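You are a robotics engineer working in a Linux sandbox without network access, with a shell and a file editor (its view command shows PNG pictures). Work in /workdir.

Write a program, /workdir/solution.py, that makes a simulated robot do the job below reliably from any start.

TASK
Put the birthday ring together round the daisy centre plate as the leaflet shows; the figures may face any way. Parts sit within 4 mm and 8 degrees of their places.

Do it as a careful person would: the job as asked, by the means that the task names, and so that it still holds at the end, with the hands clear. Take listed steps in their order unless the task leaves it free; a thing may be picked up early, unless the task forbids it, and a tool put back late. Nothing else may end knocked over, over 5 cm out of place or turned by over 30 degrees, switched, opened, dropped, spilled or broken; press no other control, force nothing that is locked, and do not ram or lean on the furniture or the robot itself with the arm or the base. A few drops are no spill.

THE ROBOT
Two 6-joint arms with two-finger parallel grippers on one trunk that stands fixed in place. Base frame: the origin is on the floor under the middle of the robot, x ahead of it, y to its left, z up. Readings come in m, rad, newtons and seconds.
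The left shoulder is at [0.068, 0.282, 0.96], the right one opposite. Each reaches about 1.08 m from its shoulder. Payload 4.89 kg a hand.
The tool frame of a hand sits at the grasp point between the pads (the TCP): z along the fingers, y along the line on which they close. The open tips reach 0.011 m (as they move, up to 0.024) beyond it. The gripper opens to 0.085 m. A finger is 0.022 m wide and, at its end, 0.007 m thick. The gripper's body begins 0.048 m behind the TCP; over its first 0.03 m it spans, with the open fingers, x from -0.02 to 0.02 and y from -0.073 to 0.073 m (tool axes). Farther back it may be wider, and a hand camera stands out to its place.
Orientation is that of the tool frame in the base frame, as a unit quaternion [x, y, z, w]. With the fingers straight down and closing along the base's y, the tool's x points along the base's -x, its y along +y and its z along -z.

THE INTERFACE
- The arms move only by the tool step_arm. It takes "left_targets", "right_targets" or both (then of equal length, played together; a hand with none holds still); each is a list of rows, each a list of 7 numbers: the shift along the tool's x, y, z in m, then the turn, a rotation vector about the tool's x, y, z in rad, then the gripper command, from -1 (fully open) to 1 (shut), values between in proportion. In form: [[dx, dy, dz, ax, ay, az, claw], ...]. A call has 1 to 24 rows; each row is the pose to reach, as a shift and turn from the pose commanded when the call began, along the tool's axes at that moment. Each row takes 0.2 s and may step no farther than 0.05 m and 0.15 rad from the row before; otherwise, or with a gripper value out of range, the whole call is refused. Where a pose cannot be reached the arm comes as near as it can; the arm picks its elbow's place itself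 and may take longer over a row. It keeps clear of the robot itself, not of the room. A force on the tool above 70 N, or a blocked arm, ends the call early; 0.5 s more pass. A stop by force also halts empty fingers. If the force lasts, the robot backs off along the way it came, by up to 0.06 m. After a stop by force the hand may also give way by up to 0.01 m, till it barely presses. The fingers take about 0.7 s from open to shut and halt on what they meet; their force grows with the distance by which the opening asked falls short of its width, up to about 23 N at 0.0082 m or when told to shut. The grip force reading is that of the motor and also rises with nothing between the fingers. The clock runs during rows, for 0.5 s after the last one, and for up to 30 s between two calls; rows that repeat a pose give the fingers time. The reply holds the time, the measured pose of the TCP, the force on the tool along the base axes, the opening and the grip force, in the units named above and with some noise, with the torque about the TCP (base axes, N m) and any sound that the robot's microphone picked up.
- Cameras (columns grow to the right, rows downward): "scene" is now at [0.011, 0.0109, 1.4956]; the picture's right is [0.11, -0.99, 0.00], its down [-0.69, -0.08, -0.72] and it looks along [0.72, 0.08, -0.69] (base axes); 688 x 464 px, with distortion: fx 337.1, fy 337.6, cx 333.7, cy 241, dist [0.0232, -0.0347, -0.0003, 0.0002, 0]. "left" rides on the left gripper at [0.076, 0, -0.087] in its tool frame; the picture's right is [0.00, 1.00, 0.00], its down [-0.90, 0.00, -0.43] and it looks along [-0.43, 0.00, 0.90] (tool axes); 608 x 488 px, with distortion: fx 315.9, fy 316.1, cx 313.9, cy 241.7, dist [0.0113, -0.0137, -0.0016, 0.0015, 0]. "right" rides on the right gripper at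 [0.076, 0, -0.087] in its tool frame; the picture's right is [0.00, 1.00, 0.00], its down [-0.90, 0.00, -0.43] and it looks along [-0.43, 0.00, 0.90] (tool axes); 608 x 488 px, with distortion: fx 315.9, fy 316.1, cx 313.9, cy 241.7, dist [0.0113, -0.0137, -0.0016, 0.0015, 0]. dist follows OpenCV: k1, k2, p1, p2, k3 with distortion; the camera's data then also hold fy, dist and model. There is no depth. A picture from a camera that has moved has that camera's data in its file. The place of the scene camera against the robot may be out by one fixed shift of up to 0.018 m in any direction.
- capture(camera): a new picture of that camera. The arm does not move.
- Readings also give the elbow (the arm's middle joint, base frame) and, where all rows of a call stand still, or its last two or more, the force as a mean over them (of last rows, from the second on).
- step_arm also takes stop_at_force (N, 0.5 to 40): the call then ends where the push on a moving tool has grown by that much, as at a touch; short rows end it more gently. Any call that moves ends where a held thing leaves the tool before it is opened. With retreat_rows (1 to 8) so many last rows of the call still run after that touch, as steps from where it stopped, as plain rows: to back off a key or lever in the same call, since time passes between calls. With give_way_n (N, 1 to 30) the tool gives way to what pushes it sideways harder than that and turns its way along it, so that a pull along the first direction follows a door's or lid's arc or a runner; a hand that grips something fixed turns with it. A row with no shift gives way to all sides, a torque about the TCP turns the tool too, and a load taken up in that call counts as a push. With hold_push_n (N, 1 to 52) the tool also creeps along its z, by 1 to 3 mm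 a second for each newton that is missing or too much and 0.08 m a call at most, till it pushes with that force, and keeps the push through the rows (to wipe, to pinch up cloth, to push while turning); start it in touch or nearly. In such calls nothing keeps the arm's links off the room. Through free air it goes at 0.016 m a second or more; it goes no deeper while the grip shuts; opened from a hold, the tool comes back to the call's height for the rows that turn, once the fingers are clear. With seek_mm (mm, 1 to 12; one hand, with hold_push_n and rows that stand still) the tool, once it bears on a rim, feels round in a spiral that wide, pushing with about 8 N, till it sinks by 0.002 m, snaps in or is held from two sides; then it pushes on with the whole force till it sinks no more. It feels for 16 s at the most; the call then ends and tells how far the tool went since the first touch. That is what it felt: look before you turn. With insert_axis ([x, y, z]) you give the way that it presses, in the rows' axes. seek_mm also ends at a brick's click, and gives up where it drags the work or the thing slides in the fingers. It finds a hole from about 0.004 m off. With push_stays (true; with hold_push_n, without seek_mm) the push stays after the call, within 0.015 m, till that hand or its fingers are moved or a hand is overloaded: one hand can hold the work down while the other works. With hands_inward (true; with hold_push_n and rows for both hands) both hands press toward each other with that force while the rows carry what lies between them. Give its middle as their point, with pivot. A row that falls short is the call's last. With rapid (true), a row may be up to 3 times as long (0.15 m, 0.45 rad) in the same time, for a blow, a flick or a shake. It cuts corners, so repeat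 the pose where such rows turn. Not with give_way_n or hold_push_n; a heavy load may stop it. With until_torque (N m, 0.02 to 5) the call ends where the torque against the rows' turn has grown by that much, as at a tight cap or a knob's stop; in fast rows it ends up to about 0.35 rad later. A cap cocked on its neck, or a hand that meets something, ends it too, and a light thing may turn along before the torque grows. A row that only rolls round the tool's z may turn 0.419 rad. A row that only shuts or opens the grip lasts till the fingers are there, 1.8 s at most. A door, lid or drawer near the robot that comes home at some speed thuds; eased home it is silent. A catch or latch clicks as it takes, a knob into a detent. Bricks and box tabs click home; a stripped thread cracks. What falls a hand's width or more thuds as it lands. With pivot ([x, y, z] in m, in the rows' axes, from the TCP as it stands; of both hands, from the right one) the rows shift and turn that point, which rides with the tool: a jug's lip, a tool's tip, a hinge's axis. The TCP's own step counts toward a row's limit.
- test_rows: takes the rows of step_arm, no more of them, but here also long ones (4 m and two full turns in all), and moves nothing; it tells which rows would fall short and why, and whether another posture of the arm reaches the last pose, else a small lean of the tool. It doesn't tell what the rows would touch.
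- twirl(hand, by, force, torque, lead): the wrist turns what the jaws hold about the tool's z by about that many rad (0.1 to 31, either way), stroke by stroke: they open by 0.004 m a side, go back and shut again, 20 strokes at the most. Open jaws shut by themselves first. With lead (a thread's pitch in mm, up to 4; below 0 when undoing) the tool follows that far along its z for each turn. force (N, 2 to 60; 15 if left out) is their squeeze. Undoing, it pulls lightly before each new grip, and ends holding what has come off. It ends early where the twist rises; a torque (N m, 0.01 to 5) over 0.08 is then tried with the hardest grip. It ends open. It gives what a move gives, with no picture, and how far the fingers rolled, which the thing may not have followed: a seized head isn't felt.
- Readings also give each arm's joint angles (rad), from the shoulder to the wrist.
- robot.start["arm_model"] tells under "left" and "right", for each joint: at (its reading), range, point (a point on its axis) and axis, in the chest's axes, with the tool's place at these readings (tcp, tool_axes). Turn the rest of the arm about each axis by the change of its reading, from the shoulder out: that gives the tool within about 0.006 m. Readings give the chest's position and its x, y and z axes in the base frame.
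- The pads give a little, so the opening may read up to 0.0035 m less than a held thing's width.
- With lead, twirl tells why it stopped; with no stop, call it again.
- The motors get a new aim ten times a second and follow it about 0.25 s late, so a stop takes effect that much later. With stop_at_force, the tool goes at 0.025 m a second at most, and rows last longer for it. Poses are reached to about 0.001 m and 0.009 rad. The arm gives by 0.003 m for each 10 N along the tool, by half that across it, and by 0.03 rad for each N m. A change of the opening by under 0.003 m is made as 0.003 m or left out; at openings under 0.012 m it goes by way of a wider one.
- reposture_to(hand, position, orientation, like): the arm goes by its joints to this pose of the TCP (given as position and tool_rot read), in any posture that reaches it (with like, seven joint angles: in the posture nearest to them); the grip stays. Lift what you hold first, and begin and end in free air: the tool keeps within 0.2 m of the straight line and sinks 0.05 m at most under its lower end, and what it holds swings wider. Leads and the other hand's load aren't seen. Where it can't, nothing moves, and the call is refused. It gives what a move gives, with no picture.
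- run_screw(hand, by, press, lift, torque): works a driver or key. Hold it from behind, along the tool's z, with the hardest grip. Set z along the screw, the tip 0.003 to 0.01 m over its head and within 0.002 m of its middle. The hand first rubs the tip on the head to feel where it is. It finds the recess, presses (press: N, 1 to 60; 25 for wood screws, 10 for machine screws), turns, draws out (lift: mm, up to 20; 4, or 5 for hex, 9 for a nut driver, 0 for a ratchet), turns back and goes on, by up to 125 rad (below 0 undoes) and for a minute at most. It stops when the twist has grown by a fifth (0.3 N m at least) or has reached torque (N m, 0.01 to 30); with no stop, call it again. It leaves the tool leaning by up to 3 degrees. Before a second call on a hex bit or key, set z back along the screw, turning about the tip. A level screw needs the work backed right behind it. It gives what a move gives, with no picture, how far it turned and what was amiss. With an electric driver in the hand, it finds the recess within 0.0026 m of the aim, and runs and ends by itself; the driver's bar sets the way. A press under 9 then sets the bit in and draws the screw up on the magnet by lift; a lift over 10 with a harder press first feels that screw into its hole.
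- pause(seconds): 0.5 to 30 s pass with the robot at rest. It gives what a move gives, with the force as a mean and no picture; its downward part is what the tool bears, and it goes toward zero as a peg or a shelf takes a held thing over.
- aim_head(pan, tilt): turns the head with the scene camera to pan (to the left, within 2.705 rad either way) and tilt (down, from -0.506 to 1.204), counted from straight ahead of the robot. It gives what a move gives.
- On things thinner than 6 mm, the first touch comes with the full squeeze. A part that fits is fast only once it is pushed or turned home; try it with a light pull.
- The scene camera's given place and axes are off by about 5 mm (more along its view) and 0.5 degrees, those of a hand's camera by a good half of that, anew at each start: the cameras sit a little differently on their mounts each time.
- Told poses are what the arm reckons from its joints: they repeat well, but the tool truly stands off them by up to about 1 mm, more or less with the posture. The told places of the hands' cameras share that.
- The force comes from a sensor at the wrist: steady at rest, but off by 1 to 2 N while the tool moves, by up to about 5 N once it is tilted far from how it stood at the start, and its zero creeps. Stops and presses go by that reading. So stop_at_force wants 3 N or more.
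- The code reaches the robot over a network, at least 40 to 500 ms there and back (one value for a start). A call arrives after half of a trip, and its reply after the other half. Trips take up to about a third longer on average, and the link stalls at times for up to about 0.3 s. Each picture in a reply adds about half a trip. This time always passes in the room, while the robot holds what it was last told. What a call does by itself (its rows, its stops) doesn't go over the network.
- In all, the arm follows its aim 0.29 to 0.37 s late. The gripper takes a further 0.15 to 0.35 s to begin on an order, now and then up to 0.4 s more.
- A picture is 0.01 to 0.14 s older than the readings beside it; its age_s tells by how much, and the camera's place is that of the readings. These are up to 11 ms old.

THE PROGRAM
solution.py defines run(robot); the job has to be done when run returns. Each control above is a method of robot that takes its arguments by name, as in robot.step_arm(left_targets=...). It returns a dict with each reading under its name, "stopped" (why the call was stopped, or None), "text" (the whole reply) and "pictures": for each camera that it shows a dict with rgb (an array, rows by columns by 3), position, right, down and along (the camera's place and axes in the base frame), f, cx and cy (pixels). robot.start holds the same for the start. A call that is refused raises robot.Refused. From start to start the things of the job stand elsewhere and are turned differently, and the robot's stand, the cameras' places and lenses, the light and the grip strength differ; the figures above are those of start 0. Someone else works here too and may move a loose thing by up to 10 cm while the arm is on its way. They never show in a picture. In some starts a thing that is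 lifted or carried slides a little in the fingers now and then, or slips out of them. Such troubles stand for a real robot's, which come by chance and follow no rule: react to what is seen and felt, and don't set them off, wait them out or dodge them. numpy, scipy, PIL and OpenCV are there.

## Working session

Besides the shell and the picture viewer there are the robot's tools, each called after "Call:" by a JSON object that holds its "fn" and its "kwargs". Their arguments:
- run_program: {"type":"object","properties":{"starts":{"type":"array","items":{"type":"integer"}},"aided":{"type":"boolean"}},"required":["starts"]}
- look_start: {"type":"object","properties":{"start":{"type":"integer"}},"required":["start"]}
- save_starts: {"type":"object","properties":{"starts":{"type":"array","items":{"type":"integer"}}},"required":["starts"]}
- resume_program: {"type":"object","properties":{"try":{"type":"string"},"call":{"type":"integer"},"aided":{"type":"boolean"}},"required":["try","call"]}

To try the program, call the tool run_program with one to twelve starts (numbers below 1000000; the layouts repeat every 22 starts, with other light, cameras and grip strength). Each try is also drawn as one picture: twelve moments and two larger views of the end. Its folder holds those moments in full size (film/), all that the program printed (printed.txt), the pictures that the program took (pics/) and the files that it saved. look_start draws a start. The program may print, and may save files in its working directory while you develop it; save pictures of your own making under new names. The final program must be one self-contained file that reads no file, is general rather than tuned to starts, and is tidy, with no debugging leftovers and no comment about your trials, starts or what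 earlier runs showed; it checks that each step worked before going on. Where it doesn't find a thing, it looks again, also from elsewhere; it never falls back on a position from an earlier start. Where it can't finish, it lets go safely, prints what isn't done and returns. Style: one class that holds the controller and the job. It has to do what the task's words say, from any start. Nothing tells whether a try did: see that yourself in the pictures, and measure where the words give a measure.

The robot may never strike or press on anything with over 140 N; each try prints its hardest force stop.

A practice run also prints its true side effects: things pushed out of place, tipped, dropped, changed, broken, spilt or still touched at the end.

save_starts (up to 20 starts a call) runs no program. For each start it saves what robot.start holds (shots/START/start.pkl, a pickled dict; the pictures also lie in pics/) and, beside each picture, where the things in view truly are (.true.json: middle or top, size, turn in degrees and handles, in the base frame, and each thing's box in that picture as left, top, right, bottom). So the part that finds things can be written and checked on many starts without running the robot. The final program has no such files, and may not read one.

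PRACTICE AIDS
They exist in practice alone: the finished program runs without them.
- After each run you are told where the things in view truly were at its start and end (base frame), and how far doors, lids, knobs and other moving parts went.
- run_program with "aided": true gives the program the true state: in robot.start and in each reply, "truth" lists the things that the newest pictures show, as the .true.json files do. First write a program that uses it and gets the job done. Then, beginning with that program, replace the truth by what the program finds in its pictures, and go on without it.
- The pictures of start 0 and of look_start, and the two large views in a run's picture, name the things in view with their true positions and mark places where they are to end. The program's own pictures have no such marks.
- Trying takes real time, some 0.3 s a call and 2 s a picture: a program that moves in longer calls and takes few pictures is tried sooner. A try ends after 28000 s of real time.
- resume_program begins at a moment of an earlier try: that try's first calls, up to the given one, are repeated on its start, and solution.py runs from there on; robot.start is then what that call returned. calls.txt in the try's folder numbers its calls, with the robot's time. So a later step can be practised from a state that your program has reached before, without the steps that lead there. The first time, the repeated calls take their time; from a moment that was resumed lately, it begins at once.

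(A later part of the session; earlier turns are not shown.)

```bash
cd /workdir/w; cat src/30_vision.py
```

```text
# ------------------------------------------------------------------------------------- pictures

# Ranges of hue in degrees, of saturation and of brightness against the table; brass and wax also glare.
ANY = (-999, 999)
COLOURS = {
    'yellow': [((38, 68), (0.42, 2), (0.7, 9))],
    'orange': [((15, 34), (0.42, 2), (1.1, 9)), ((15, 32), (0.7, 2), (0.6, 9))],
    'blue': [((205, 240), (0.25, 2), (0.3, 9))],
    'green': [((92, 150), (0.18, 2), (0.2, 9))],
    'pink': [((-50, -6), (0.15, 0.65), (0.45, 9))],
    'red': [((-10, 13), (0.38, 2), (0.25, 9))],
    'brown': [((14, 29), (0.25, 0.6), (0.3, 1.15))],
    'wood': [((28, 75), (0.1, 0.6), (0.8, 9))],
    'beech': [((22, 46), (0.28, 0.8), (0.25, 1.9))],
    'cream': [((33, 70), (0.12, 0.45), (0.55, 9)), (ANY, (-1, 0.2), (1.08, 9))],
    'tinted': [(ANY, (0.17, 2), (0.25, 9))],
    'pale': [(ANY, (-1, 0.33), (0.5, 9))],
    'brass': [((28, 66), (0.5, 2), (0.25, 9)), (ANY, (-1, 0.5), (1.35, 9))],
}
# The ranges that hold instead where the picture is burnt out.
BURNT_COLOURS = {
    'yellow': [((43, 68), (0.25, 2), ANY)],
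    'orange': [((15, 46), (0.3, 2), ANY)],
    'pink': [((-70, -3), (0.08, 0.65), ANY)],
    'wood': [((28, 75), (0.06, 0.5), ANY)],
    'cream': [((33, 70), (0.08, 0.45), ANY), (ANY, (-1, 0.2), (1.08, 9))],
    'brass': [((28, 66), (0.35, 2), ANY), (ANY, (-1, 0.5), (1.1, 9))],
}
PROFILE_STEP = 0.5      # pixels between the samples of a search line across an edge
FAINTEST_EDGE = 4.0     # grey levels per pixel


def project(view, points):
    """Pixels at which the view shows base-frame points."""
    q = (points - view.position) @ view.axes
    depth = np.maximum(q[..., 2], 1e-3)
    x, y = q[..., 0] / depth, q[..., 1] / depth
    k1, k2, p1, p2, k3 = view.distortion
    r2 = np.minimum(x * x + y * y, 2.0)
    gain = 1 + r2 * (k1 + r2 * (k2 + r2 * k3))
    x, y = np.clip(x, -3, 3), np.clip(y, -3, 3)
    bent = np.stack([x * gain + 2 * p1 * x * y + p2 * (r2 + 2 * x * x),
                     y * gain + 2 * p2 * x * y + p1 * (r2 + 2 * y * y)], -1)
    return bent * view.focal + view.centre


def sample(image, pixels):
    """Values of an image at any array of pixels; zero outside it."""
    count = pixels.size // 2
    where = np.zeros((count // 512 + 1, 512, 2), np.float32)
    where.reshape(-1, 2)[:count] = pixels.reshape(-1, 2)
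    values = cv2.remap(image, where, None, cv2.INTER_LINEAR).reshape(-1, *image.shape[2:])
    return values[:count].reshape(pixels.shape[:-1] + image.shape[2:])


def silhouette(view, clouds, margin):
    """Mask of what the convex point clouds cover in the view, widened by so many pixels."""
    mask = np.zeros(view.rgb.shape[:2], np.uint8)
    for cloud in clouds:
        ahead = cloud[(cloud - view.position) @ view.axes[:, 2] > 0.01]
        if len(ahead) > 2:
            cv2.fillConvexPoly(mask, cv2.convexHull(np.round(project(view, ahead)).astype(np.int32)), 1)
    return cv2.dilate(mask, cv2.getStructuringElement(cv2.MORPH_ELLIPSE, (2 * margin + 1,) * 2)) > 0


def in_ranges(view, choices):
    """How well each pixel lies in any of the sets of ranges, from 0 to 1."""
    return np.max([np.prod([np.clip(np.minimum(channel - low, high - channel) / soft + 0.5, 0, 1)
                            for channel, (low, high), soft in zip(view.hsv, ranges, (6, 0.1, 0.12))], 0)
                   for ranges in choices], 0).astype(np.float32)


def likeness(view, colour):
    """How well each pixel matches a named colour, from 0 to 1."""
    if colour not in view.likeness:
        match = in_ranges(view, COLOURS[colour])
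        if colour in BURNT_COLOURS:
            match += view.burnt * (in_ranges(view, BURNT_COLOURS[colour]) - match)
        view.likeness[colour] = match
    return view.likeness[colour]


def hidden_by(thing, solids, eye, points, margin):
    """Which points these solids of the thing hide from the eye, with their sides moved out by the margin."""
    eye, points = (eye - thing.position) @ thing.axes, (points - thing.position) @ thing.axes
    rays = points - eye
    centre = UP * thing.shape.height / 2
    nearest = eye + rays * np.clip(rays @ (centre - eye) / (rays * rays).sum(1), 0, 1)[:, None]
    near = np.linalg.norm(nearest - centre, axis=1) < np.hypot(thing.shape.radius, centre[2]) + 3 * MM
    hidden = np.zeros(len(points), bool)
    if near.any():
        room = solids[..., 3] - solids[..., :3] @ eye + np.where(np.arange(solids.shape[1]) < 2, -0.4 * MM, margin)
        rate = np.einsum('sfk,nk->nsf', solids[..., :3], rays[near])
        time = room / np.where(np.abs(rate) < 1e-12, 1e-12, rate)
        enter, leave = np.where(rate <= -1e-12, time, 0).max(-1), np.where(rate > -1e-12, time, 1).min(-1)
        hidden[near] = (np.maximum(enter, 0) < np.minimum(leave, 1)).any(1)
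    return hidden


def in_sight(view, points, blockers):
    """Which points show in the view, clear of the gripper and of the blocking things."""
    seen = sample(view.free, project(view, points)) > 0.99
    for blocker in blockers:
        seen[seen] = ~hidden_by(blocker, blocker.shape.solids, view.position, points[seen], 1.0 * MM)
    return seen


def share_of(matches, telling):
    """The share of samples that match; a miss counts only as much as the picture tells there."""
    return np.sum(matches) / max(np.maximum(matches, telling).sum(), 1)


def colour_share(thing, views, others):
    """The share of the thing's worst matching patch that has its colour; patches that hardly show are left out."""
    shares = []
    for colour, patch in thing.shape.patches.items():
        values, weights, probes = [], [], in_base(thing, patch.probes)
        for view in views:
            seen = in_sight(view, probes, others)
            if patch.rest is not None:
                seen[seen] = ~hidden_by(thing, patch.rest, view.position, probes[seen], 0)
            pixels = project(view, probes[seen])
            values.extend(sample(likeness(view, colour), pixels))
            weights.extend(sample(view.telling, pixels))
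        if len(values) >= len(probes) * len(views) / 4:
            shares.append(share_of(values, weights))
    return min(shares, default=0.0)


def scan_edges(thing, view, others, reach):
    """Search lines across the thing's visible edges, each so many pixels long to either side.

    Gives the edge points, the pixels that each moves along its line for a metre of shift in x, y
    and z, the picture's contrast along the lines, and how much the picture tells at the points.
    """
    edges = thing.shape.edges
    toward = (view.position - thing.position) @ thing.axes - edges[:, :3]
    first, second = (toward * edges[:, 6:9]).sum(1) > 0, (toward * edges[:, 9:12]).sum(1) > 0
    edges = edges[(first != second) | (first & second & (edges[:, 12] > 0))]
    points, tangents = in_base(thing, edges[:, :3]), edges[:, 3:6] @ thing.axes.T
    side_on = np.linalg.norm(np.cross(unit(points - view.position), tangents), axis=1) > 0.25
    seen = in_sight(view, points, others) & side_on
    seen[seen] = ~hidden_by(thing, thing.shape.solids, view.position, points[seen], -0.25 * MM)
    points, tangents = points[seen], tangents[seen]
    pixels = project(view, points)
    slopes = (project(view, points[:, None] + 1e-4 * np.eye(3)) - pixels[:, None]) / 1e-4
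    along = unit(np.einsum('nk,nkj->nj', tangents, slopes))
    across = along[:, ::-1] * (1, -1)
    offsets = np.arange(-reach - 2, reach + 2.01, PROFILE_STEP)
    lines = pixels[:, None] + offsets[:, None] * across[:, None]
    colours = sum(sample(view.rgb, lines + shift * along[:, None]) for shift in (-1, 0, 1)) / 3
    change = ndimage.gaussian_filter1d(colours, 0.7 / PROFILE_STEP, axis=1, order=1) / PROFILE_STEP
    contrast = np.linalg.norm(change, axis=-1) * (sample(view.free, lines) > 0.99)
    return Record(points=points, slope=np.einsum('nkj,nj->nk', slopes, across), offsets=offsets, contrast=contrast,
                  telling=sample(view.telling, pixels))


def join_scans(scans):
    return Record(offsets=scans[0].offsets, **{name: np.concatenate([getattr(scan, name) for scan in scans])
                                               for name in ('points', 'slope', 'contrast', 'telling')})


def motion_slopes(scan, origin):
    """Pixels along each search line for a shift and for a turn about the origin."""
    return np.c_[scan.slope, np.cross(scan.points - origin, scan.slope)]


def nearest_edges(scan, expected, window):
    """Offset of the best edge near the expected offset on each line, and whether there is one."""
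    g = scan.contrast
    before, after = np.roll(g, 1, 1), np.roll(g, -1, 1)
    away = (scan.offsets - np.reshape(expected, (-1, 1))) / window
    merit = g * ((g >= before) & (g > after) & (np.abs(away) <= 1) & (before > 0) & (after > 0)) * np.exp(-away ** 2)
    best = np.arange(len(g)), merit.argmax(1)
    shift = 0.5 * (before - after)[best] / np.minimum((before - 2 * g + after)[best], -1e-6)
    return scan.offsets[best[1]] + PROFILE_STEP * shift, (merit[best] > 0) & (g[best] > FAINTEST_EDGE)


def best_motion(scan, slopes, motions):
    """The one of the trial motions that lays the most edge points on edges of the picture."""
    strength = ndimage.gaussian_filter1d(scan.contrast / (scan.contrast + 15), 0.5 / PROFILE_STEP, axis=1)
    index = np.round((motions @ slopes.T - scan.offsets[0]) / PROFILE_STEP).astype(int)
    scores = strength[np.arange(len(slopes)), np.clip(index, 0, len(scan.offsets) - 1)].sum(1)
    return motions[scores.argmax()]


def trial_motions(shape, shift, angle):
    """Shifts and turns on the table, up to the given ones, in steps of about a millimetre."""
    steps = np.arange(-shift, shift + 1e-9, MM)
    count = 0 if shape.folds == 0 else int(np.ceil(angle * shape.radius / (1.2 * MM)))
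    return grid(steps, steps, [0], [0], [0], np.linspace(-angle, angle, 2 * count + 1) * (count > 0))


def solve(slopes, offsets, spread, so_far):
    """Robust least-squares step for parameters of the given spread, already moved by so_far."""
    scaled = slopes * spread
    pull = np.divide(so_far, spread, out=np.zeros(len(spread)), where=spread > 0)
    weights = np.ones(len(offsets))
    for softness in (1.5, 1.0, 0.6, 0.4, 0.4, 0.4):
        step = np.linalg.solve(scaled.T * weights @ scaled + np.eye(len(spread)), scaled.T * weights @ offsets - pull)
        weights = 1 / (1 + ((offsets - scaled @ step) / softness) ** 2)
    return step * spread


def displace(thing, motion):
    """Shift the thing and turn it about its middle."""
    centre = middle(thing) + motion[:3]
    thing.axes = Rotation.from_rotvec(motion[3:]).as_matrix() @ thing.axes
    thing.position = thing.position + centre - middle(thing)


def fit_edges(thing, views, others, spread, trials=None, frame=np.eye(3)):
    """Move the thing so that its edges lie on those of the pictures.

    spread gives the likely shift and turn along the axes of the frame, and trials are motions in
    that frame to choose the beginning from. Returns the share of edge points that then match and
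    their number.
    """
    basis = np.kron(np.eye(2), frame)
    if trials is not None:
        scan = join_scans([scan_edges(thing, view, others, 20) for view in views])
        displace(thing, basis @ best_motion(scan, motion_slopes(scan, middle(thing)) @ basis, trials))
    so_far = np.zeros(6)
    for window in (3.0, 2.0, 1.5):
        scan = join_scans([scan_edges(thing, view, others, 3) for view in views])
        offsets, found = nearest_edges(scan, 0, window)
        slopes = motion_slopes(scan, middle(thing)) @ basis
        step = solve(slopes[found], offsets[found], np.asarray(spread, float), so_far)
        displace(thing, basis @ step)
        so_far += step
    matched = found & (np.abs(offsets - slopes @ step) < 0.9)
    return share_of(matched, scan.telling), len(matched)


def mark_fit(thing, views, others, spread, trials):
    """Fit the thing to the views and mark it, from 0 to 1, by how well its edges and colours then match."""
    share, count = fit_edges(thing, views, others, spread, trials)
    thing.mark = share * count / (count + 10) * min(colour_share(thing, views, others) / 0.5, 1)


def views_of(thing, views, others, most):
    """The nearest views that show the thing; none unless there are two."""
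    probes = in_base(thing, np.vstack([patch.probes for patch in thing.shape.patches.values()]))
    showing = [view for view in views if in_sight(view, probes, others).mean() > 0.3]
    showing.sort(key=lambda view: np.linalg.norm(view.position - thing.position))
    return showing[:most] if len(showing) > 1 else []


def surest(things):
    return sorted(things, key=lambda thing: -thing.mark)
```

```bash
cd /workdir/w; cat src/35_maps.py src/37_strays.py src/40_arm.py
```

```text
# ------------------------------------------------------------------------------------- maps of the table

CELL = 0.002
MAP_X, MAP_Y = np.arange(0.48, 1.24, CELL), np.arange(-0.62, 0.74, CELL)
MAP = grid(MAP_X, MAP_Y).reshape(len(MAP_X), len(MAP_Y), 2)


def map_pixels(view, z):
    """Where the view shows each cell of the map at this height, kept for later calls."""
    if z not in view.map_pixels:
        sparse = cv2.resize(MAP, None, fx=0.25, fy=0.25, interpolation=cv2.INTER_AREA)
        pixels = project(view, np.dstack([sparse, np.full(sparse.shape[:2], z)]))
        view.map_pixels = {z: cv2.resize(pixels.astype(np.float32), MAP.shape[1::-1])}
    return view.map_pixels[z]


def colour_map(views, colour, z):
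    """For each cell at this height, the share of the views showing it that see the colour there."""
    total, count = np.zeros((2,) + MAP.shape[:2], np.float32)
    for view in views:
        pixels = map_pixels(view, z)
        total += sample(likeness(view, colour) * view.free, pixels)
        count += sample(np.maximum(likeness(view, colour), view.telling) * view.free, pixels)
    return total / (count + 0.3)


def section(shape, axes, z, half):
    """Picture, seen from above, of where the shape has its colour at this height over its origin."""
    steps = np.arange(-2 * half - 0.5, 2 * half + 1) * CELL / 2
    inside = within(shape, shape.patches[shape.colour].solids, grid(steps, steps, [z]) @ axes, 0)
    return inside.reshape(2 * half + 1, 2, 2 * half + 1, 2).mean((1, 3)).astype(np.float32)


def match_section(seen, allowed, inside, folds, radius, most):
    """The best places and turns of a section among the allowed cells of a colour map."""
    rim = cv2.dilate(inside, cv2.getStructuringElement(cv2.MORPH_ELLIPSE, (9, 9))) - inside
    kernel = inside / inside.sum() - 0.7 * rim / rim.sum()
    half = len(kernel) // 2
    best, turns = np.full(seen.shape, -1.0, np.float32), np.zeros(seen.shape)
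    rows, columns = np.nonzero((seen > 0.3) & allowed)
    if not len(rows):
        return []
    window = np.s_[max(rows.min() - half, 0):rows.max() + half, max(columns.min() - half, 0):columns.max() + half]
    count = int(np.ceil(2 * np.pi * radius / folds / (4 * CELL))) if folds else 1
    for angle in np.arange(count) * 2 * np.pi / max(folds, 1) / count:
        turned = cv2.warpAffine(kernel, cv2.getRotationMatrix2D((half, half), np.degrees(angle), 1), kernel.shape)
        score = cv2.filter2D(seen[window], -1, turned, borderType=cv2.BORDER_CONSTANT)
        turns[window][score > best[window]] = angle
        best[window] = np.maximum(best[window], score)
    places = []
    best[~allowed] = -1
    while len(places) < most and best.max() > 0.15:
        cell = np.unravel_index(best.argmax(), best.shape)
        places.append((MAP[cell], turns[cell]))
        best[np.linalg.norm(MAP - MAP[cell], axis=-1) < max(0.6 * radius, 0.014)] = -1
    return places


LEAFLET_WIDTH, LEAFLET_HEIGHT, LEAFLET_LEAN = 0.42, 0.28, 0.42


def step_maps(views, z):
    """Maps of the colour's change along x and along y, and of the rise in brightness along x."""
    totals, count = np.zeros((3,) + MAP.shape[:2], np.float32), np.zeros(MAP.shape[:2], np.float32)
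    for view in views:
        pixels = map_pixels(view, z)
        shown = cv2.erode(sample(view.free, pixels), np.ones((9, 9), np.uint8)) > 0.99
        colour = np.log(sample(view.rgb, pixels) + 10)
        changes = [np.linalg.norm(ndimage.correlate1d(colour, [-1, 0, 1], axis), axis=-1) for axis in (0, 1)]
        rise = ndimage.correlate1d(colour.mean(-1), np.array([0, -1.5, -1.5, 0, 1, 1, 1]) / 3, 0)
        totals += np.minimum([*changes, rise], 0.15) / 0.15 * shown
        count += shown
    return totals / np.maximum(count, 1), count > 0


def find_table(views, z):
    """The table's front and left edges and the foot of each leaflet that stands on it."""
    (across_x, across_y, rise), shown = step_maps(views, z)
    rows, columns = (MAP_X > 0.52) & (MAP_X < 0.72), (MAP_Y > -0.3) & (MAP_Y < 0.45)
    front = MAP_X[rows][np.percentile(across_x[rows][:, columns], 35, axis=1).argmax()]
    rows, columns = (MAP_X > front + 0.02) & (MAP_X < 1.1), (MAP_Y > 0.4) & (MAP_Y < 0.7)
    left = MAP_Y[columns][np.percentile(across_y[rows][:, columns], 35, axis=0).argmax()]
    evidence = ((np.maximum(rise, 0) - 0.35) * shown).astype(np.float32)
    half = int(LEAFLET_WIDTH / 2 / CELL)
    line = np.zeros((2 * half + 1,) * 2, np.float32)
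    line[half] = 1 / len(line)
    angles = np.arange(-0.4, 0.41, 0.0125)
    scores = np.array([cv2.filter2D(evidence[MAP_X > 0.84], -1, cv2.warpAffine(
        line, cv2.getRotationMatrix2D((half, half), np.degrees(angle), 1), line.shape),
        borderType=cv2.BORDER_CONSTANT) for angle in angles])
    cells = MAP[MAP_X > 0.84]
    scores[:, cells[..., 0] < 0.94] = -1
    leaflets = []
    while scores.max() > 0.15:
        angle, *cell = np.unravel_index(scores.argmax(), scores.shape)
        foot = cells[tuple(cell)]
        leaflets.append(Record(position=np.array([*foot, z]), axes=turn('z', angles[angle])))
        scores[:, np.abs(cells[..., 1] - foot[1]) < 0.9 * LEAFLET_WIDTH] = -1
    return front, left, leaflets


def table_top(table):
    """Mask of the map's cells that lie on the table and before the leaflets."""
    mask = (MAP[..., 0] > table.front) & (MAP[..., 1] < table.left) & (MAP[..., 0] < 1.16)
    for leaflet in table.leaflets:
        local = (MAP - leaflet.position[:2]) @ leaflet.axes[:2, :2]
        mask &= (local[..., 0] < -0.005) | (np.abs(local[..., 1]) > LEAFLET_WIDTH / 2 + 0.005)
    return mask


def cells_of(points):
    """Map column and row of base-frame points, as pixels."""
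    return (points[..., 1::-1] - (MAP_Y[0], MAP_X[0])) / CELL


def height_map(things, floor):
    """How high the things stand over the floor in each cell."""
    heights = np.zeros(MAP.shape[:2], np.float32)
    for thing in things:
        for cloud in thing.shape.corners if not is_small(thing) else [thing.shape.points]:
            cloud = in_base(thing, cloud)
            outline = cv2.convexHull(np.round(cells_of(cloud) * 16).astype(np.int32))
            top = np.ceil((cloud[:, 2].max() - floor - 0.4 * MM) / MM) * MM
            np.maximum(heights, cv2.fillConvexPoly(np.zeros_like(heights), outline, top, shift=4), out=heights)
    return heights


def distance_to(mask):
    return cv2.distanceTransform((~mask).astype(np.uint8), cv2.DIST_L2, 5) * CELL


# ------------------------------------------------------------------------------------- parts that have fallen

DIRECTIONS = 8              # in which edges are told apart
SEARCH_REACH, SEARCH_STEP = 0.028, 0.002


def attitudes(shape):
    """Axes for every way in which a small part may stand, lean or lie, a few millimetres apart at its ends."""
    step = 0.0065 / max(shape.height / 2, 1.2 * shape.radius)
    steepest = np.pi if shape.height < 2 * shape.radius else 2.15
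    angles = [(yaw, 0.0, 0.0) for yaw in (np.arange(0, np.pi, 0.35) if shape.folds else [0.0])]
    for lean in np.linspace(0, steepest, int(steepest / step) + 2)[1:]:
        yaws = np.linspace(0, 2 * np.pi, int(2 * np.pi * np.sin(lean) / step) + 1, endpoint=False)
        angles += [(yaw, lean, spin) for yaw in yaws for spin in ((0.0, np.pi / 2) if shape.folds else (0.0,))]
    return leaning(*np.transpose(angles))


def colour_spots(views, colour, table, most):
    """Places over the table where the views agree on a small patch of the colour, the plainest first."""
    response = np.zeros(MAP.shape[:2], np.float32)
    for z in table.z + np.arange(0.006, 0.04, 0.008):
        seen = colour_map(views, colour, z)
        response = np.maximum(response, cv2.blur(seen, (4, 4)) - cv2.blur(seen, (21, 21)))
    costs = np.where(table_top(table) & (response > 0.15) & (distance_to(table.clutter) > 0.012), -response, np.inf)
    cells = MAP.reshape(-1, 2)
    return cells[cheapest_apart(cells, costs.ravel(), SEARCH_REACH, most)]


def evidence_maps(view, colours):
    """Pictures of how strongly edges run in each direction, then of the likeness to each colour."""
    dx, dy = (cv2.Sobel(cv2.GaussianBlur(view.rgb, (0, 0), 0.7), -1, *order) / 8 for order in ((1, 0), (0, 1)))
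    contrast = np.array([np.linalg.norm(dy * np.cos(angle) - dx * np.sin(angle), axis=-1)
                         for angle in np.arange(DIRECTIONS) * np.pi / DIRECTIONS], np.float32)
    strength = contrast / (contrast + 10)
    maps = [*(strength - np.roll(strength, DIRECTIONS // 2, 0)), *(0.3 * likeness(view, colour) for colour in colours)]
    return np.array([cv2.GaussianBlur(image * view.free, (0, 0), 1.2) for image in maps])


def template(thing, view):
    """Rows (column, row, evidence map) of the thing's outline and colours, counted from its middle's pixel."""
    edges = thing.shape.edges
    toward = (view.position - thing.position) @ thing.axes - edges[:, :3]
    edges = edges[((toward * edges[:, 6:9]).sum(1) > 0) != ((toward * edges[:, 9:12]).sum(1) > 0)]
    beyond = 2 * in_base(thing, edges[:, :3]) - view.position
    edges = edges[~hidden_by(thing, thing.shape.solids, view.position, beyond, -0.25 * MM)]
    edges = edges[np.linspace(0, len(edges) - 1, 48).astype(int)]
    probes = [patch.probes[2::5] for patch in thing.shape.patches.values()]
    points = np.vstack([edges[:, :3] + 1e-4 * edges[:, 3:6], edges[:, :3], *probes, UP * thing.shape.height / 2])
    pixels = project(view, in_base(thing, points))
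    dx, dy = (pixels[:48] - pixels[48:96]).T
    maps = [np.round(np.arctan2(dy, dx) * DIRECTIONS / np.pi) % DIRECTIONS]
    maps += [np.full(len(patch), DIRECTIONS + i) for i, patch in enumerate(probes)]
    return np.round(np.c_[pixels[48:-1] - pixels[-1], np.concatenate(maps)]).astype(int)


def search_poses(kind, spot, views, floor, supports, most):
    """The poses near a spot, in any attitude, that best match the views; supports maps the heights to rest on."""
    shape = SHAPES[kind]
    across = np.arange(-SEARCH_REACH, SEARCH_REACH + 1e-6, SEARCH_STEP)
    centres = grid(spot[0] + across, spot[1] + across, floor + np.arange(0.004, 0.058, SEARCH_STEP))
    centre = np.array([*spot, floor + 0.02])
    spread = np.ones((2 * int(shape.height / 2 / CELL) + 1,) * 2, np.uint8)
    highest = floor + sample(cv2.dilate(supports, spread), cells_of(centres)) + SEARCH_STEP
    lookups = []
    for view in views:
        pixels = np.round(project(view, centres)).astype(int)
        low, size = pixels.min(0), np.ptp(pixels, axis=0) + 1
        shift = np.float32([[1, 0, 100 - low[0]], [0, 1, 100 - low[1]]])
        crops = [cv2.warpAffine(image, shift, size + 200) for image in evidence_maps(view, shape.patches)]
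        lookups.append((np.lib.stride_tricks.sliding_window_view(crops, size[::-1], (1, 2)), pixels - low))
    poses = []
    for axes in attitudes(shape):
        pose = make_thing(kind, centre - axes[:, 2] * shape.height / 2, axes)
        lowest = centres[:, 2] + in_base(pose, shape.points)[:, 2].min() - centre[2]
        allowed = np.flatnonzero((lowest > floor - SEARCH_STEP) & (lowest < highest))
        scores = np.zeros(len(allowed))
        for view, (windows, pixels) in zip(views, lookups):
            columns, rows, maps = np.clip(template(pose, view), -100, 100).T
            scores += windows[maps, rows + 100, columns + 100].mean(0)[pixels[allowed, 1], pixels[allowed, 0]]
        pose.position += centres[allowed[scores.argmax()]] - centre
        pose.mark = scores.max()
        poses.append(pose)
    traits = [np.r_[pose.axes[:, 2], np.abs(pose.axes[:, 0]) * (shape.folds > 0), 30 * middle(pose)] for pose in poses]
    return [poses[i] for i in cheapest_apart(np.array(traits), -np.array([pose.mark for pose in poses]), 0.45, most)]


# ------------------------------------------------------------------------------------- the robot's body
# A stance is (x, y, z, yaw, tilt) of a hand whose fingers close along a level line. At yaw 0 and
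# tilt 0 they point down with the camera toward the robot; a positive tilt points them ahead.

FULL_OPENING, PAD_WIDTH = 0.085, 0.022
FINGER_GAP = 0.006          # between an open pad and the part
SIDE = {'left': 1, 'right': -1}
UPPER_ARM, FOREARM, WRIST_OFFSET, WRIST_LINK, HAND_LENGTH = 0.425, 0.392, 0.134, 0.1, 0.242
MOST_STRETCH, MOST_ROLL, MOST_TILT = 0.809, 2.85, 1.05
CAMERA = np.array([0.076, 0, -0.087])
PALM = np.vstack(box(-22, 22, -44, 44, -85, -48))


def claw_for(opening):
    return float(np.clip(1 - 2 * opening / FULL_OPENING, -1, 1))


def finger_tip(opening):
    """How far the finger tips reach beyond the grasp point."""
    return np.sqrt(0.0575 ** 2 - (opening / 2 - 0.0055) ** 2) - 0.033


def finger_lofts(opening):
    """One finger's pad, its backing and the links that carry it, in the tool frame."""
    pad, tip = opening / 2 / MM, finger_tip(opening) / MM

    def cut(half, inner, outer, z):
        return level([(-half, inner), (half, inner), (half, outer), (-half, outer)], z)

    knuckle = cut(20, pad, pad + 31, tip - 46)
    return [(cut(11, pad, pad + 14, tip - 7), cut(11, pad, pad + 7, tip)),
            box(-11, 11, pad, pad + 14, tip - 36, tip - 7),
            (knuckle, cut(14, pad, pad + 16, tip - 36)),
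            (cut(20, 0, 56 + 0.4 * pad, -78), knuckle)]


def finger_clouds(opening):
    return [np.vstack(loft) * (1, side, 1) for loft in finger_lofts(opening) for side in (1, -1)]


def surface_points(loft, step):
    """Points spread over the faces of a four-sided loft."""
    low, high = loft
    spans = low[1] - low[0], low[3] - low[0], high[0] - low[0]
    counts = [int(np.ceil(np.linalg.norm(span) / step)) + 1 for span in spans]
    shares = grid(*[np.linspace(0, 1, count) for count in counts])
    a, b, c = shares[(shares % 1 == 0).any(1)].T[..., None]
    corners = low[:, None] * (1 - c) + high[:, None] * c
    return (corners[0] * (1 - a) + corners[1] * a) * (1 - b) + (corners[3] * (1 - a) + corners[2] * a) * b


def hand_points(opening):
    """Points on the fingers, the gripper's body and the camera, in the tool frame."""
    finger = np.vstack([surface_points(loft, step)
                        for loft, step in zip(finger_lofts(opening), (0.006, 0.008, 0.012, 0.02))])
    body = [box(-38, 38, -46, 46, -125, -70), box(-24, 24, -46, 46, -70, -46), box(-62, -38, -30, 30, -128, -77),
            box(38, 64, -12, 12, -120, -92), box(62, 100, -20, 20, -118, -80)]
    return np.vstack([finger, finger * (1, -1, 1), *[surface_points(loft, 0.016) for loft in body]])


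def tool_axes(stances):
    return turn('z', stances[..., 3]) @ turn('y', -stances[..., 4]) * (-1, 1, -1)


def stance_of(position, axes):
    yaw = np.arctan2(-axes[..., 0, 1], axes[..., 1, 1])
    tilt = np.arctan2(axes[..., 0, 2] * np.cos(yaw) + axes[..., 1, 2] * np.sin(yaw), -axes[..., 2, 2])
    return np.concatenate([position, yaw[..., None], tilt[..., None]], -1)


def raised(stances, lift):
    return stances + np.multiply.outer(lift, (0, 0, 1, 0, 0))


def posture(hand, stances):
    """How the arm stands for each stance: its bearing, stretch and wrist roll, and balls round its links."""
    axes = tool_axes(stances)
    along, side = axes[..., 2], SIDE[hand]
    shoulder = np.array([0.06, 0.42 * side, 0.96])
    wrist = stances[..., :3] - HAND_LENGTH * along
    offset = wrist - shoulder
    bearing = np.arctan2(offset[..., 1], offset[..., 0]) + side * np.arcsin(
        np.minimum(WRIST_OFFSET / np.linalg.norm(offset[..., :2], axis=-1), 1))
    sideways = turn('z', bearing)[..., 1]
    link = unit(np.cross(along, sideways))
    knee = wrist - WRIST_LINK * link
    forearm_end = knee + side * WRIST_OFFSET * sideways
    stretch = np.linalg.norm(forearm_end - shoulder, axis=-1, keepdims=True)
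    outward = (forearm_end - shoulder) / stretch
    run = np.minimum((stretch ** 2 + UPPER_ARM ** 2 - FOREARM ** 2) / (2 * stretch), UPPER_ARM)
    elbow = shoulder + outward * run + np.cross(outward, sideways) * np.sqrt(UPPER_ARM ** 2 - run ** 2)
    balls = [(wrist + 0.08 * along, 0.042), (wrist, 0.055), (knee, 0.055), ((knee + forearm_end) / 2, 0.045),
             (forearm_end - side * 0.007 * sideways, 0.065)]
    balls += [(forearm_end + share * (elbow - forearm_end), 0.048) for share in (0.2, 0.4, 0.6)]
    centres, radii = zip(*balls)
    return Record(bearing=bearing, stretch=stretch[..., 0], centres=np.stack(centres, -2), radii=np.array(radii),
                  roll=np.arccos(np.clip(-(link * axes[..., 0]).sum(-1), -1, 1)))


def unwound(hand, stance):
    """The same stance with the yaw at which the wrist's last joint takes it up."""
    bearing = posture(hand, stance).bearing
    return np.r_[stance[:3], bearing + wrap(stance[3] - bearing), stance[4]]


def eased(path, step, angle_step):
    """Stances along a polygon that set off and arrive gently and keep within the given steps."""
    spans = np.diff(path, axis=0)
    rows = np.maximum(np.linalg.norm(spans[:, :3], axis=1) / step, np.linalg.norm(spans[:, 3:], axis=1) / angle_step)
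    along = np.r_[0, np.cumsum(rows + 1e-9)]
    count = int(np.ceil(along[-1] + 1))
    speeds = np.minimum(np.minimum(np.arange(count), np.arange(count)[::-1]) + 0.5, 1)
    marks = np.cumsum(speeds) / speeds.sum() * along[-1]
    return np.array([np.interp(marks, along, column) for column in path.T]).T


# ------------------------------------------------------------------------------------- grips

TILTS = np.radians([0, 8, -8, 15, -15, 22, -22, 29, -29, 35, -35, 41, -41])
YAWS = np.radians(np.arange(0, 360, 15))


def make_grip(centre, yaw, tilt, width, floor, cost=0.0, slack=0.004):
    """A hand's pose with the pads centred on a point and ending at the floor height.

    The fingers may close by the slack beyond the width and still hold the part as meant.
    """
    lean, rise = max(abs(tilt), 1e-6), centre[2] - floor
    back = -rise * np.tan(lean)
    ahead = min(rise / np.tan(lean), back + PAD_WIDTH / np.cos(lean))
    sign = 1 if tilt >= 0 else -1
    axes = tool_axes(np.array([0, 0, 0, yaw, tilt]))
    corner = centre - turn('z', yaw) @ (sign * (back + ahead) / 2, 0, rise)
    position = corner - axes @ (sign * PAD_WIDTH / 2, 0, finger_tip(width))
    return Record(position=position, axes=axes, width=width, centre=centre, cost=cost, slack=slack)


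def upright_grips(kind):
    """Every way to hold an upright part that also leaves room for the fingers where it belongs."""
    if kind in RING_ORDER:
        holds = [((*(arc(RING_MIDDLE, angle, angle, 1)[0] - (RING_MIDDLE, 0)), RING_HEIGHT), angle + side * np.pi / 2,
                  50.5, 10, 3 * abs(angle)) for angle in np.radians([0, 16, -16, 30, -30]) for side in (1, -1)]
    elif kind == 'plate':
        holds = [((*arc(72.2, angle, angle, 1)[0], 17), angle + side * np.pi / 2, 14.7, 10, 0)
                 for angle in np.arange(4) * np.pi / 2 for side in (1, -1)]
    elif SHAPES[kind].folds:
        holds = [((0, 0, 36), quarter * np.pi / 2, 32 if quarter % 2 else 8, 24.5, 4 * (quarter % 2))
                 for quarter in range(4)]
    else:
        height, width, floor = {'holder': (21, 15.6, 15.7), 'candle': (50, 12, 35), 'fir': (31, 27, 21)}[kind]
        holds = [((0, 0, height), yaw, width, floor, 0) for yaw in YAWS]
    return [make_grip(np.array(centre) * MM, yaw, tilt, width * MM, floor * MM, cost)
            for centre, yaw, width, floor, cost in holds for tilt in TILTS]


GRIPS = {kind: upright_grips(kind) for kind in SHAPES if kind != 'rack'}


def fallen_grips(thing, ways):
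    """Grips, in the frame of a part that has fallen, for rows (centre, yaw, tilt, width, slack) in the base frame."""
    grips = [make_grip(centre, yaw, tilt, width, centre[2] - depth, cost, slack)
             for centre, yaw, tilt, width, slack in ways for depth, cost in ((0.008, 0), (0.004, 2))]
    for grip in grips:
        grip.position, grip.centre = (np.array([grip.position, grip.centre]) - thing.position) @ thing.axes
        grip.axes = thing.axes.T @ grip.axes
    return grips


def square_grips(thing):
    """Ways to hold a fallen part square across its axis, from the side of its tip, so that it can be stood up."""
    shape, (yaw, _, spin) = thing.shape, attitude(thing)
    if shape.folds:
        holds = [(37 * MM, np.ptp(shape.points[:, 0]) if abs(np.sin(spin)) > 0.5 else 8 * MM)]
    else:
        heights = {'holder': [13.5], 'fir': [31], 'candle': [50, 40, 30]}[thing.kind]
        holds = [(z * MM, 2 * shape.radius) for z in heights]
    ways = [(in_base(thing, z * UP), yaw + (side > 0) * np.pi, side * tilt, width, min(0.007, width / 2))
            for z, width in holds for side in (1, -1) for tilt in np.radians(np.arange(0, 57, 8))]
    return fallen_grips(thing, ways)


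def loose_grips(thing):
    """Ways to pinch a fallen part from any side; it may swing round in the fingers, but it can be fetched."""
    ways = []
    for yaw in YAWS:
        across = turn('z', yaw)[:, 1]
        extent = (in_base(thing, thing.shape.points) - middle(thing)) @ across
        centre = middle(thing) + across * (extent.max() + extent.min()) / 2
        width = np.ceil(np.ptp(extent) / 0.004) * 0.004
        ways += [(centre, yaw, tilt, width, width - 0.005) for tilt in np.radians([0, 15, -15, 29, -29, 41, -41])
                 if width <= FULL_OPENING - 2 * FINGER_GAP]
    return fallen_grips(thing, ways)


def grips_on(thing):
    return square_grips(thing) if is_small(thing) and not is_upright(thing) else GRIPS[thing.kind]


def next_rest(thing):
    """Axes of the attitude, next on the way to upright, in which a fallen part lies still on the table."""
    _, lean, spin = attitude(thing)
    rest = np.radians({'holder': 64.5, 'fir': 79.5, 'candle': 90}.get(thing.kind, 97))
    return leaning(0, rest, spin) if lean > rest + 0.2 else np.eye(3)


def hooks_at(bearing):
    """Ways to set the finger tips behind a piece, at this bearing from its centre of mass."""
    centre = (turn('z', bearing)[:, 0] * (57 if np.cos(bearing) > 0 else 44) + (-7, 0, RING_HEIGHT)) * MM
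    return [make_grip(centre, bearing + yaw, tilt, 0.0, 0.006)
            for yaw in np.radians(np.arange(-60, 61, 15)) for tilt in TILTS[TILTS > 0]]


def grip_stance(thing, grip):
    return stance_of(in_base(thing, grip.position), thing.axes @ grip.axes)
```

```bash
cd /workdir/w; cat src/50_plan.py; cat dbg.py quiet.py; cat u3.py; cat t10.py
```

```text
# ------------------------------------------------------------------------------------- planning

LEAST_ROOM = 0.003          # between the robot and anything else
CLUTTER_HEIGHT = 0.024      # taken for whatever lies on the table and is no part of the kit


def make_field(things, table):
    """What stands on the table, as distances to the cells that reach each height."""
    heights = np.maximum(height_map(things, table.z), table.clutter * np.float32(CLUTTER_HEIGHT))
    levels = np.unique(heights[heights > 0])
    return Record(table=table, top=heights.max(), levels=[(z, distance_to(heights >= z)) for z in levels])


def room_around(field, points, radii):
    """Free room round balls; heights are known better than places and count threefold."""
    table = field.table
    height = points[..., 2] - radii - table.z
    past_left = points[..., 1] + radii - table.left
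    door_handle = np.maximum(np.maximum(0.015 - past_left, points[..., 0] - radii - table.front - 0.02), height - 0.31)
    room = np.minimum(np.minimum(3 * height, 0.065 - past_left), door_handle)
    for leaflet in table.leaflets:
        ahead, aside, above = np.moveaxis((points - leaflet.position) @ leaflet.axes, -1, 0)
        outside = np.maximum((LEAFLET_LEAN * above - ahead) * 0.92, np.abs(aside) - LEAFLET_WIDTH / 2 - 0.005)
        room = np.minimum(room, np.maximum(outside, above - LEAFLET_HEIGHT) - radii - 0.008)
    low = height < field.top + 0.005
    cells = np.clip(cells_of(points[low]), 0, (len(MAP_Y) - 1, len(MAP_X) - 1))
    height, radii, least = height[low], np.broadcast_to(radii, low.shape)[low], room[low]
    for z, distance in field.levels:
        beside = sample(distance, cells) - CELL / 2 - radii
        least = np.minimum(least, np.hypot(np.maximum(beside, 0), 3 * np.maximum(height - z, 0)))
    room[low] = least
    return room


def stance_room(field, hand, stances, opening):
    """The least room that arm and hand have in each stance."""
    arm = posture(hand, stances)
    points = hand_points(opening) @ np.swapaxes(tool_axes(stances), 1, 2) + stances[:, None, :3]
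    return np.minimum(room_around(field, points, 0.0).min(1), room_around(field, arm.centres, arm.radii).min(1))


def stance_costs(field, hand, stances, widths):
    """How awkward each stance is, with the way straight up from it; infinite where it is impossible."""
    rows = np.concatenate([stances, np.broadcast_to(widths, stances.shape[:-1])[..., None]], -1).reshape(-1, 6)
    rows[:, 3] = wrap(rows[:, 3])
    rows, inverse = np.unique(np.round(rows, 4), axis=0, return_inverse=True)
    arm, lifted = posture(hand, rows[:, :5]), posture(hand, raised(rows[:, :5], 0.105))
    stretch = np.maximum(arm.stretch, lifted.stretch)
    possible = (stretch < MOST_STRETCH) & (np.maximum(arm.roll, np.abs(wrap(rows[:, 3] - arm.bearing))) < MOST_ROLL)
    possible &= np.abs(rows[:, 4]) < MOST_TILT
    room = np.zeros(len(rows))
    for width in np.unique(rows[possible, 5]):
        group = possible & (rows[:, 5] == width)
        room[group] = stance_room(field, hand, rows[group, :5], width + 2 * FINGER_GAP)
    costs = (3 * np.maximum((0.012 - room) / 0.009, 0) ** 2 + 2 * np.maximum((stretch - 0.78) / 0.029, 0) ** 2
             + 0.1 * arm.roll + 0.5 * (rows[:, 4] / 0.3) ** 2)
    return np.where(room >= LEAST_ROOM, costs, np.inf)[inverse].reshape(stances.shape[:-1])


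def grip_costs(field, hand, poses, grips):
    """The cost of each grip (columns) on a part in each of the poses (rows)."""
    origins, axes = np.array([pose.position for pose in poses]), np.array([pose.axes for pose in poses])
    positions = np.einsum('pij,gj->pgi', axes, [grip.position for grip in grips]) + origins[:, None]
    turned = axes[:, None] @ np.array([grip.axes for grip in grips])
    costs = stance_costs(field, hand, stance_of(positions, turned), np.array([grip.width for grip in grips]))
    return np.where(np.abs(turned[..., 2, 1]) < 0.25, costs + 100 * turned[..., 2, 1] ** 2, np.inf)


def all_turns(kind, place, axes=np.eye(3)):
    """A part resting at one place, in every turn about the vertical that is tried."""
    return [resting(kind, place, turned @ axes) for turned in turn('z', YAWS)]


def footprint_room(distance, pose):
    """The least value of a distance map under a part."""
    shape = pose.shape
    points = np.vstack([shape.points, shape.edges[:, :3], shape.patches[shape.colour].probes])
    return sample(distance, cells_of(in_base(pose, points))).min()


def cheapest_apart(points, costs, apart, most):
    """Indices of the cheapest points, none nearer to an earlier one than given."""
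    chosen, costs = [], costs.copy()
    while len(chosen) < most and np.isfinite(costs).any():
        chosen.append(costs.argmin())
        costs[np.linalg.norm(points - points[chosen[-1]], axis=1) < apart] = np.inf
    return chosen


def cheapest(moves):
    return min(moves, key=lambda move: move.cost)


def grip_of(load):
    """The grip in which a load is held."""
    return Record(position=-load.position @ load.axes, axes=load.axes.T, width=load.width, cost=0.0)




# ======================================================================= debugging wrapper
import pickle, time, traceback
np.set_printoptions(precision=1, suppress=True, linewidth=200)
NAMES = {'daisy centre plate': 'plate', 'brass candle holder': 'holder', 'cream candle': 'candle'}


class Debug(RingBuilder):
    looks = 0
    truth = []
    seen = {}

    def say(self, *a):
        print('%6.1f' % self.reading['clock'], *a)

    def look(self, hand):
        if self.looks > MOST_LOOKS:
            raise SystemExit
        view = super().look(hand)
        self.looks += 1
        self.truth = self.reading.get('truth') or []
        self.truth = self.truth.get('things', []) if isinstance(self.truth, dict) else self.truth
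        self.seen.update({(t['name'], tuple(t['centre'])): t for t in self.truth if t.get('tilt', 0) > 4})
        pic = {k: v for k, v in self.reading['pictures'][hand].items() if k != 'rgb'}
        pic['png'] = cv2.imencode('.png', np.asarray(self.reading['pictures'][hand]['rgb'], np.uint8))[1]
        reading = {k: v for k, v in self.reading.items() if k != 'pictures'}
        ix = lambda t: next((i for i, o in enumerate(self.things) if o is t), None)
        things = [(t.kind, t.position.copy(), t.axes.copy(), ix(t.host)) for t in self.things]
        load = self.load and {**vars(self.load), 'thing': ix(self.load.thing)}
        table = {**vars(self.table), 'clutter': np.packbits(self.table.clutter)}
        import sys
        with open('look%03d.pkl' % self.looks, 'wb') as f:
            pickle.dump(dict(hand=hand, pic=pic, reading=reading, things=things, load=load, mount=self.mount, table=table,
                             calibrated=self.calibrated, why=sys._getframe(1).f_code.co_name), f)
        return view

    def off(self, thing):
        best = None
        for t in self.truth:
            kind = NAMES.get(t['name'], t['name'].split()[0])
            if kind == thing.kind:
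                mid = {'holder': 12, 'candle': 35, 'fir': 31, 'heart': 24, 'daisy': 26.5, 'ladybird': 29.5, 'plate': 10}.get(kind, 10)
                c = in_base(thing, np.array([-9.5 * (kind in RING_ORDER), 0, mid]) * MM)
                f = max(thing.shape.folds, 1)
                e = np.r_[(c - t['centre']) * 1000, np.degrees(wrap(f * (heading(thing.axes) - np.radians(t.get('yaw', 0)))) / f) * (thing.shape.folds > 0)]
                if best is None or np.linalg.norm(e[:3]) < np.linalg.norm(best[:3]):
                    best, tilt = e, t.get('tilt')
        return '' if best is None else 'err %s tilt %s' % (best, tilt)

    def take_stock(self, views):
        super().take_stock(views)
        self.say('stock z %.4f' % self.table.z, 'unseen', self.unseen(), ' '.join('%s%s%d' % (t.kind[:2], '*' * bool(t.host), t.mark * 100) for t in self.things))
        for t in self.seen.values():
            self.say('  TRUE', t['name'], t['centre'], 'yaw', t['yaw'], 'tilt', t['tilt'], t['foot_top_z'])
        self.seen = {}
        if STOP_UNSEEN and self.unseen():
            raise SystemExit

    def search(self, guess, views):
        t = super().search(guess, views)
        if len(views) > 13:
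            self.say('  #%d close' % self.looks, t.kind, len(views) - 13, '%.2f -> %.2f' % (guess.mark, t.mark), middle(t) * 1000, np.degrees(attitude(t)), self.off(t))
        return t

    def carry(self, move):
        self.say('MOVE', move.thing.kind, move.hand, 'to', move.host.kind if move.host else 'table', 'cost %.1f' % move.cost,
                 move.thing.position[:2] * 1000, move.goal.position[:2] * 1000, np.degrees(grip_stance(move.thing, move.grip)[3:]), np.degrees(grip_stance(move.goal, move.grip)[3:]),
                 *([] if is_upright(move.thing) else ['LEAN %.0f->%.0f w%.0f' % (*np.degrees([attitude(move.thing)[1], attitude(move.goal)[1]]), move.grip.width * 1000)]))
        super().carry(move)

    def confirm(self, thing, view, *a, **k):
        before = thing.position.copy()
        ok = super().confirm(thing, view, *a, **k)
        self.say('  #%d confirm' % self.looks, thing.kind, ok, getattr(self, 'last_fit', ''), 'moved', (thing.position - before) * 1000, self.off(thing))
        return ok

    def check_load(self, view):
        p, a = self.load.position.copy(), self.load.axes.copy()
        r = super().check_load(view)
        if self.load:
            self.say('  #%d load' % self.looks, r, 'moved', (self.load.position - p) * 1000, np.degrees(Rotation.from_matrix(self.load.axes @ a.T).as_rotvec()), self.off(self.load.thing), 'open %.1f' % (self.reading[self.load.hand + '_opening'] * 1000))
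        return r

    def track_load(self):
        load = self.load
        try:
            super().track_load()
        except RuntimeError:
            self.say('  SLIP', load.thing.kind, 'from', load.thing.position * 1000, 'tcp rise %.1f' % ((self.pose(load.hand)[0][2] - self.grasp_z) * 1000), self.reading['stopped'])
            raise

    def grasp(self, hand, thing, grip):
        self.grasp_z = self.pose(hand)[0][2]
        super().grasp(hand, thing, grip)

    def survey(self):
        self.seen = {}
        super().survey()

    def feel_down(self, hand, stance, step):
        r = super().feel_down(hand, stance, step)
        self.say('  feel %.1f' % (r * 1000), (self.pose(hand)[0] - stance[:3])[:2] * 1000, 'stop' if self.reading['stopped'] else '', np.array(self.reading[hand + '_wrist_force']))
        return r


_fit = fit_edges
def fit_edges(*a, **k):
    r = _fit(*a, **k)
    Debug.last_fit = '%.2f/%d' % r[:2]
    return r


MOST_LOOKS = 220
STOP_UNSEEN = False


def run(robot):
    try:
        Debug(robot).run()
    except SystemExit:
        print('stopped for study')

_print = print
def print(*a, **k):
    with open('log.txt', 'a') as f:
        _print(*a, file=f)
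    if str(a[0]).startswith(('Setback', 'Not ', 'The ring', 'stopped')):
        _print(*a)
MOST_LOOKS = 170
"""surveys at a given table level, without close looks"""
from u0 import *
target=int(sys.argv[1])
for r in [RUNS[int(a)] for a in sys.argv[2:]]:
    g=gains(r,target); expose(*g); ss=[n for n in surveys(r) if n<158]
    for n in (ss[0],ss[-1]):
        b,vs=restock(r,n); hunted=[]; hunt=b.hunt; b.look_round=lambda t:[]
        def h(kind,views,hints):
            hunted.append(kind[:2]); b.leads=lambda k,v,hi:hi; return hunt(kind,views,hints)
        b.hunt=h; b.take_stock(vs); tr=true_things(vs)
        bad=[t.kind+str(t.position) for t in b.things if (e:=err(t,tr)) is not None and np.linalg.norm(e[:2])>3 and sum(o.kind==t.kind for o in tr)==KIT[t.kind]]
        print('%3s %3d z%.1f'%(r[9:],n,b.table.z*1000-740),'UNSEEN %s'%b.unseen() if b.unseen() else '','hunt',*hunted,'|',' '.join('%s%d'%(t.kind[:2],t.mark*100) for t in b.things if t.mark<.72),'BAD %s'%bad if bad else '','cl',b.table.clutter.sum(),'%.2f %.2f'%(b.table.front,b.table.left),len(b.table.leaflets),flush=True)
from t0 import *
class Sim(RingBuilder):
    def carry(self,m):
        st=grip_stance(m.thing,m.grip); en=grip_stance(m.goal,m.grip)
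        self.log.append('%s%s:%s%.1f(%d)'%(m.thing.kind[:3],'' if m.host else 'PULL' if not m.grip.width else '>>',m.hand[0],m.cost,np.degrees(st[4])))
        m.thing.position,m.thing.axes,m.thing.host=m.goal.position.copy(),m.goal.axes.copy(),m.host
def load(s):
    l=pickle.load(open(f'/workdir/w/sv{s}/s_left0.pkl','rb'))['last']
    b=Sim(Record(start=l,Refused=KeyError)); b.table,th=pickle.load(open(f'st{s}.pkl','rb')); b.things=[make_thing(*t) for t in th]; b.log=[]
    return b
if __name__=='__main__':
  for s in map(int,sys.argv[1:]):
    t0=time.time(); b=load(s)
    try: b.build()
    except RuntimeError as e: b.log.append('ERR '+str(e))
    print(s,'%.0fs'%(time.time()-t0),' '.join(b.log),flush=True)
```

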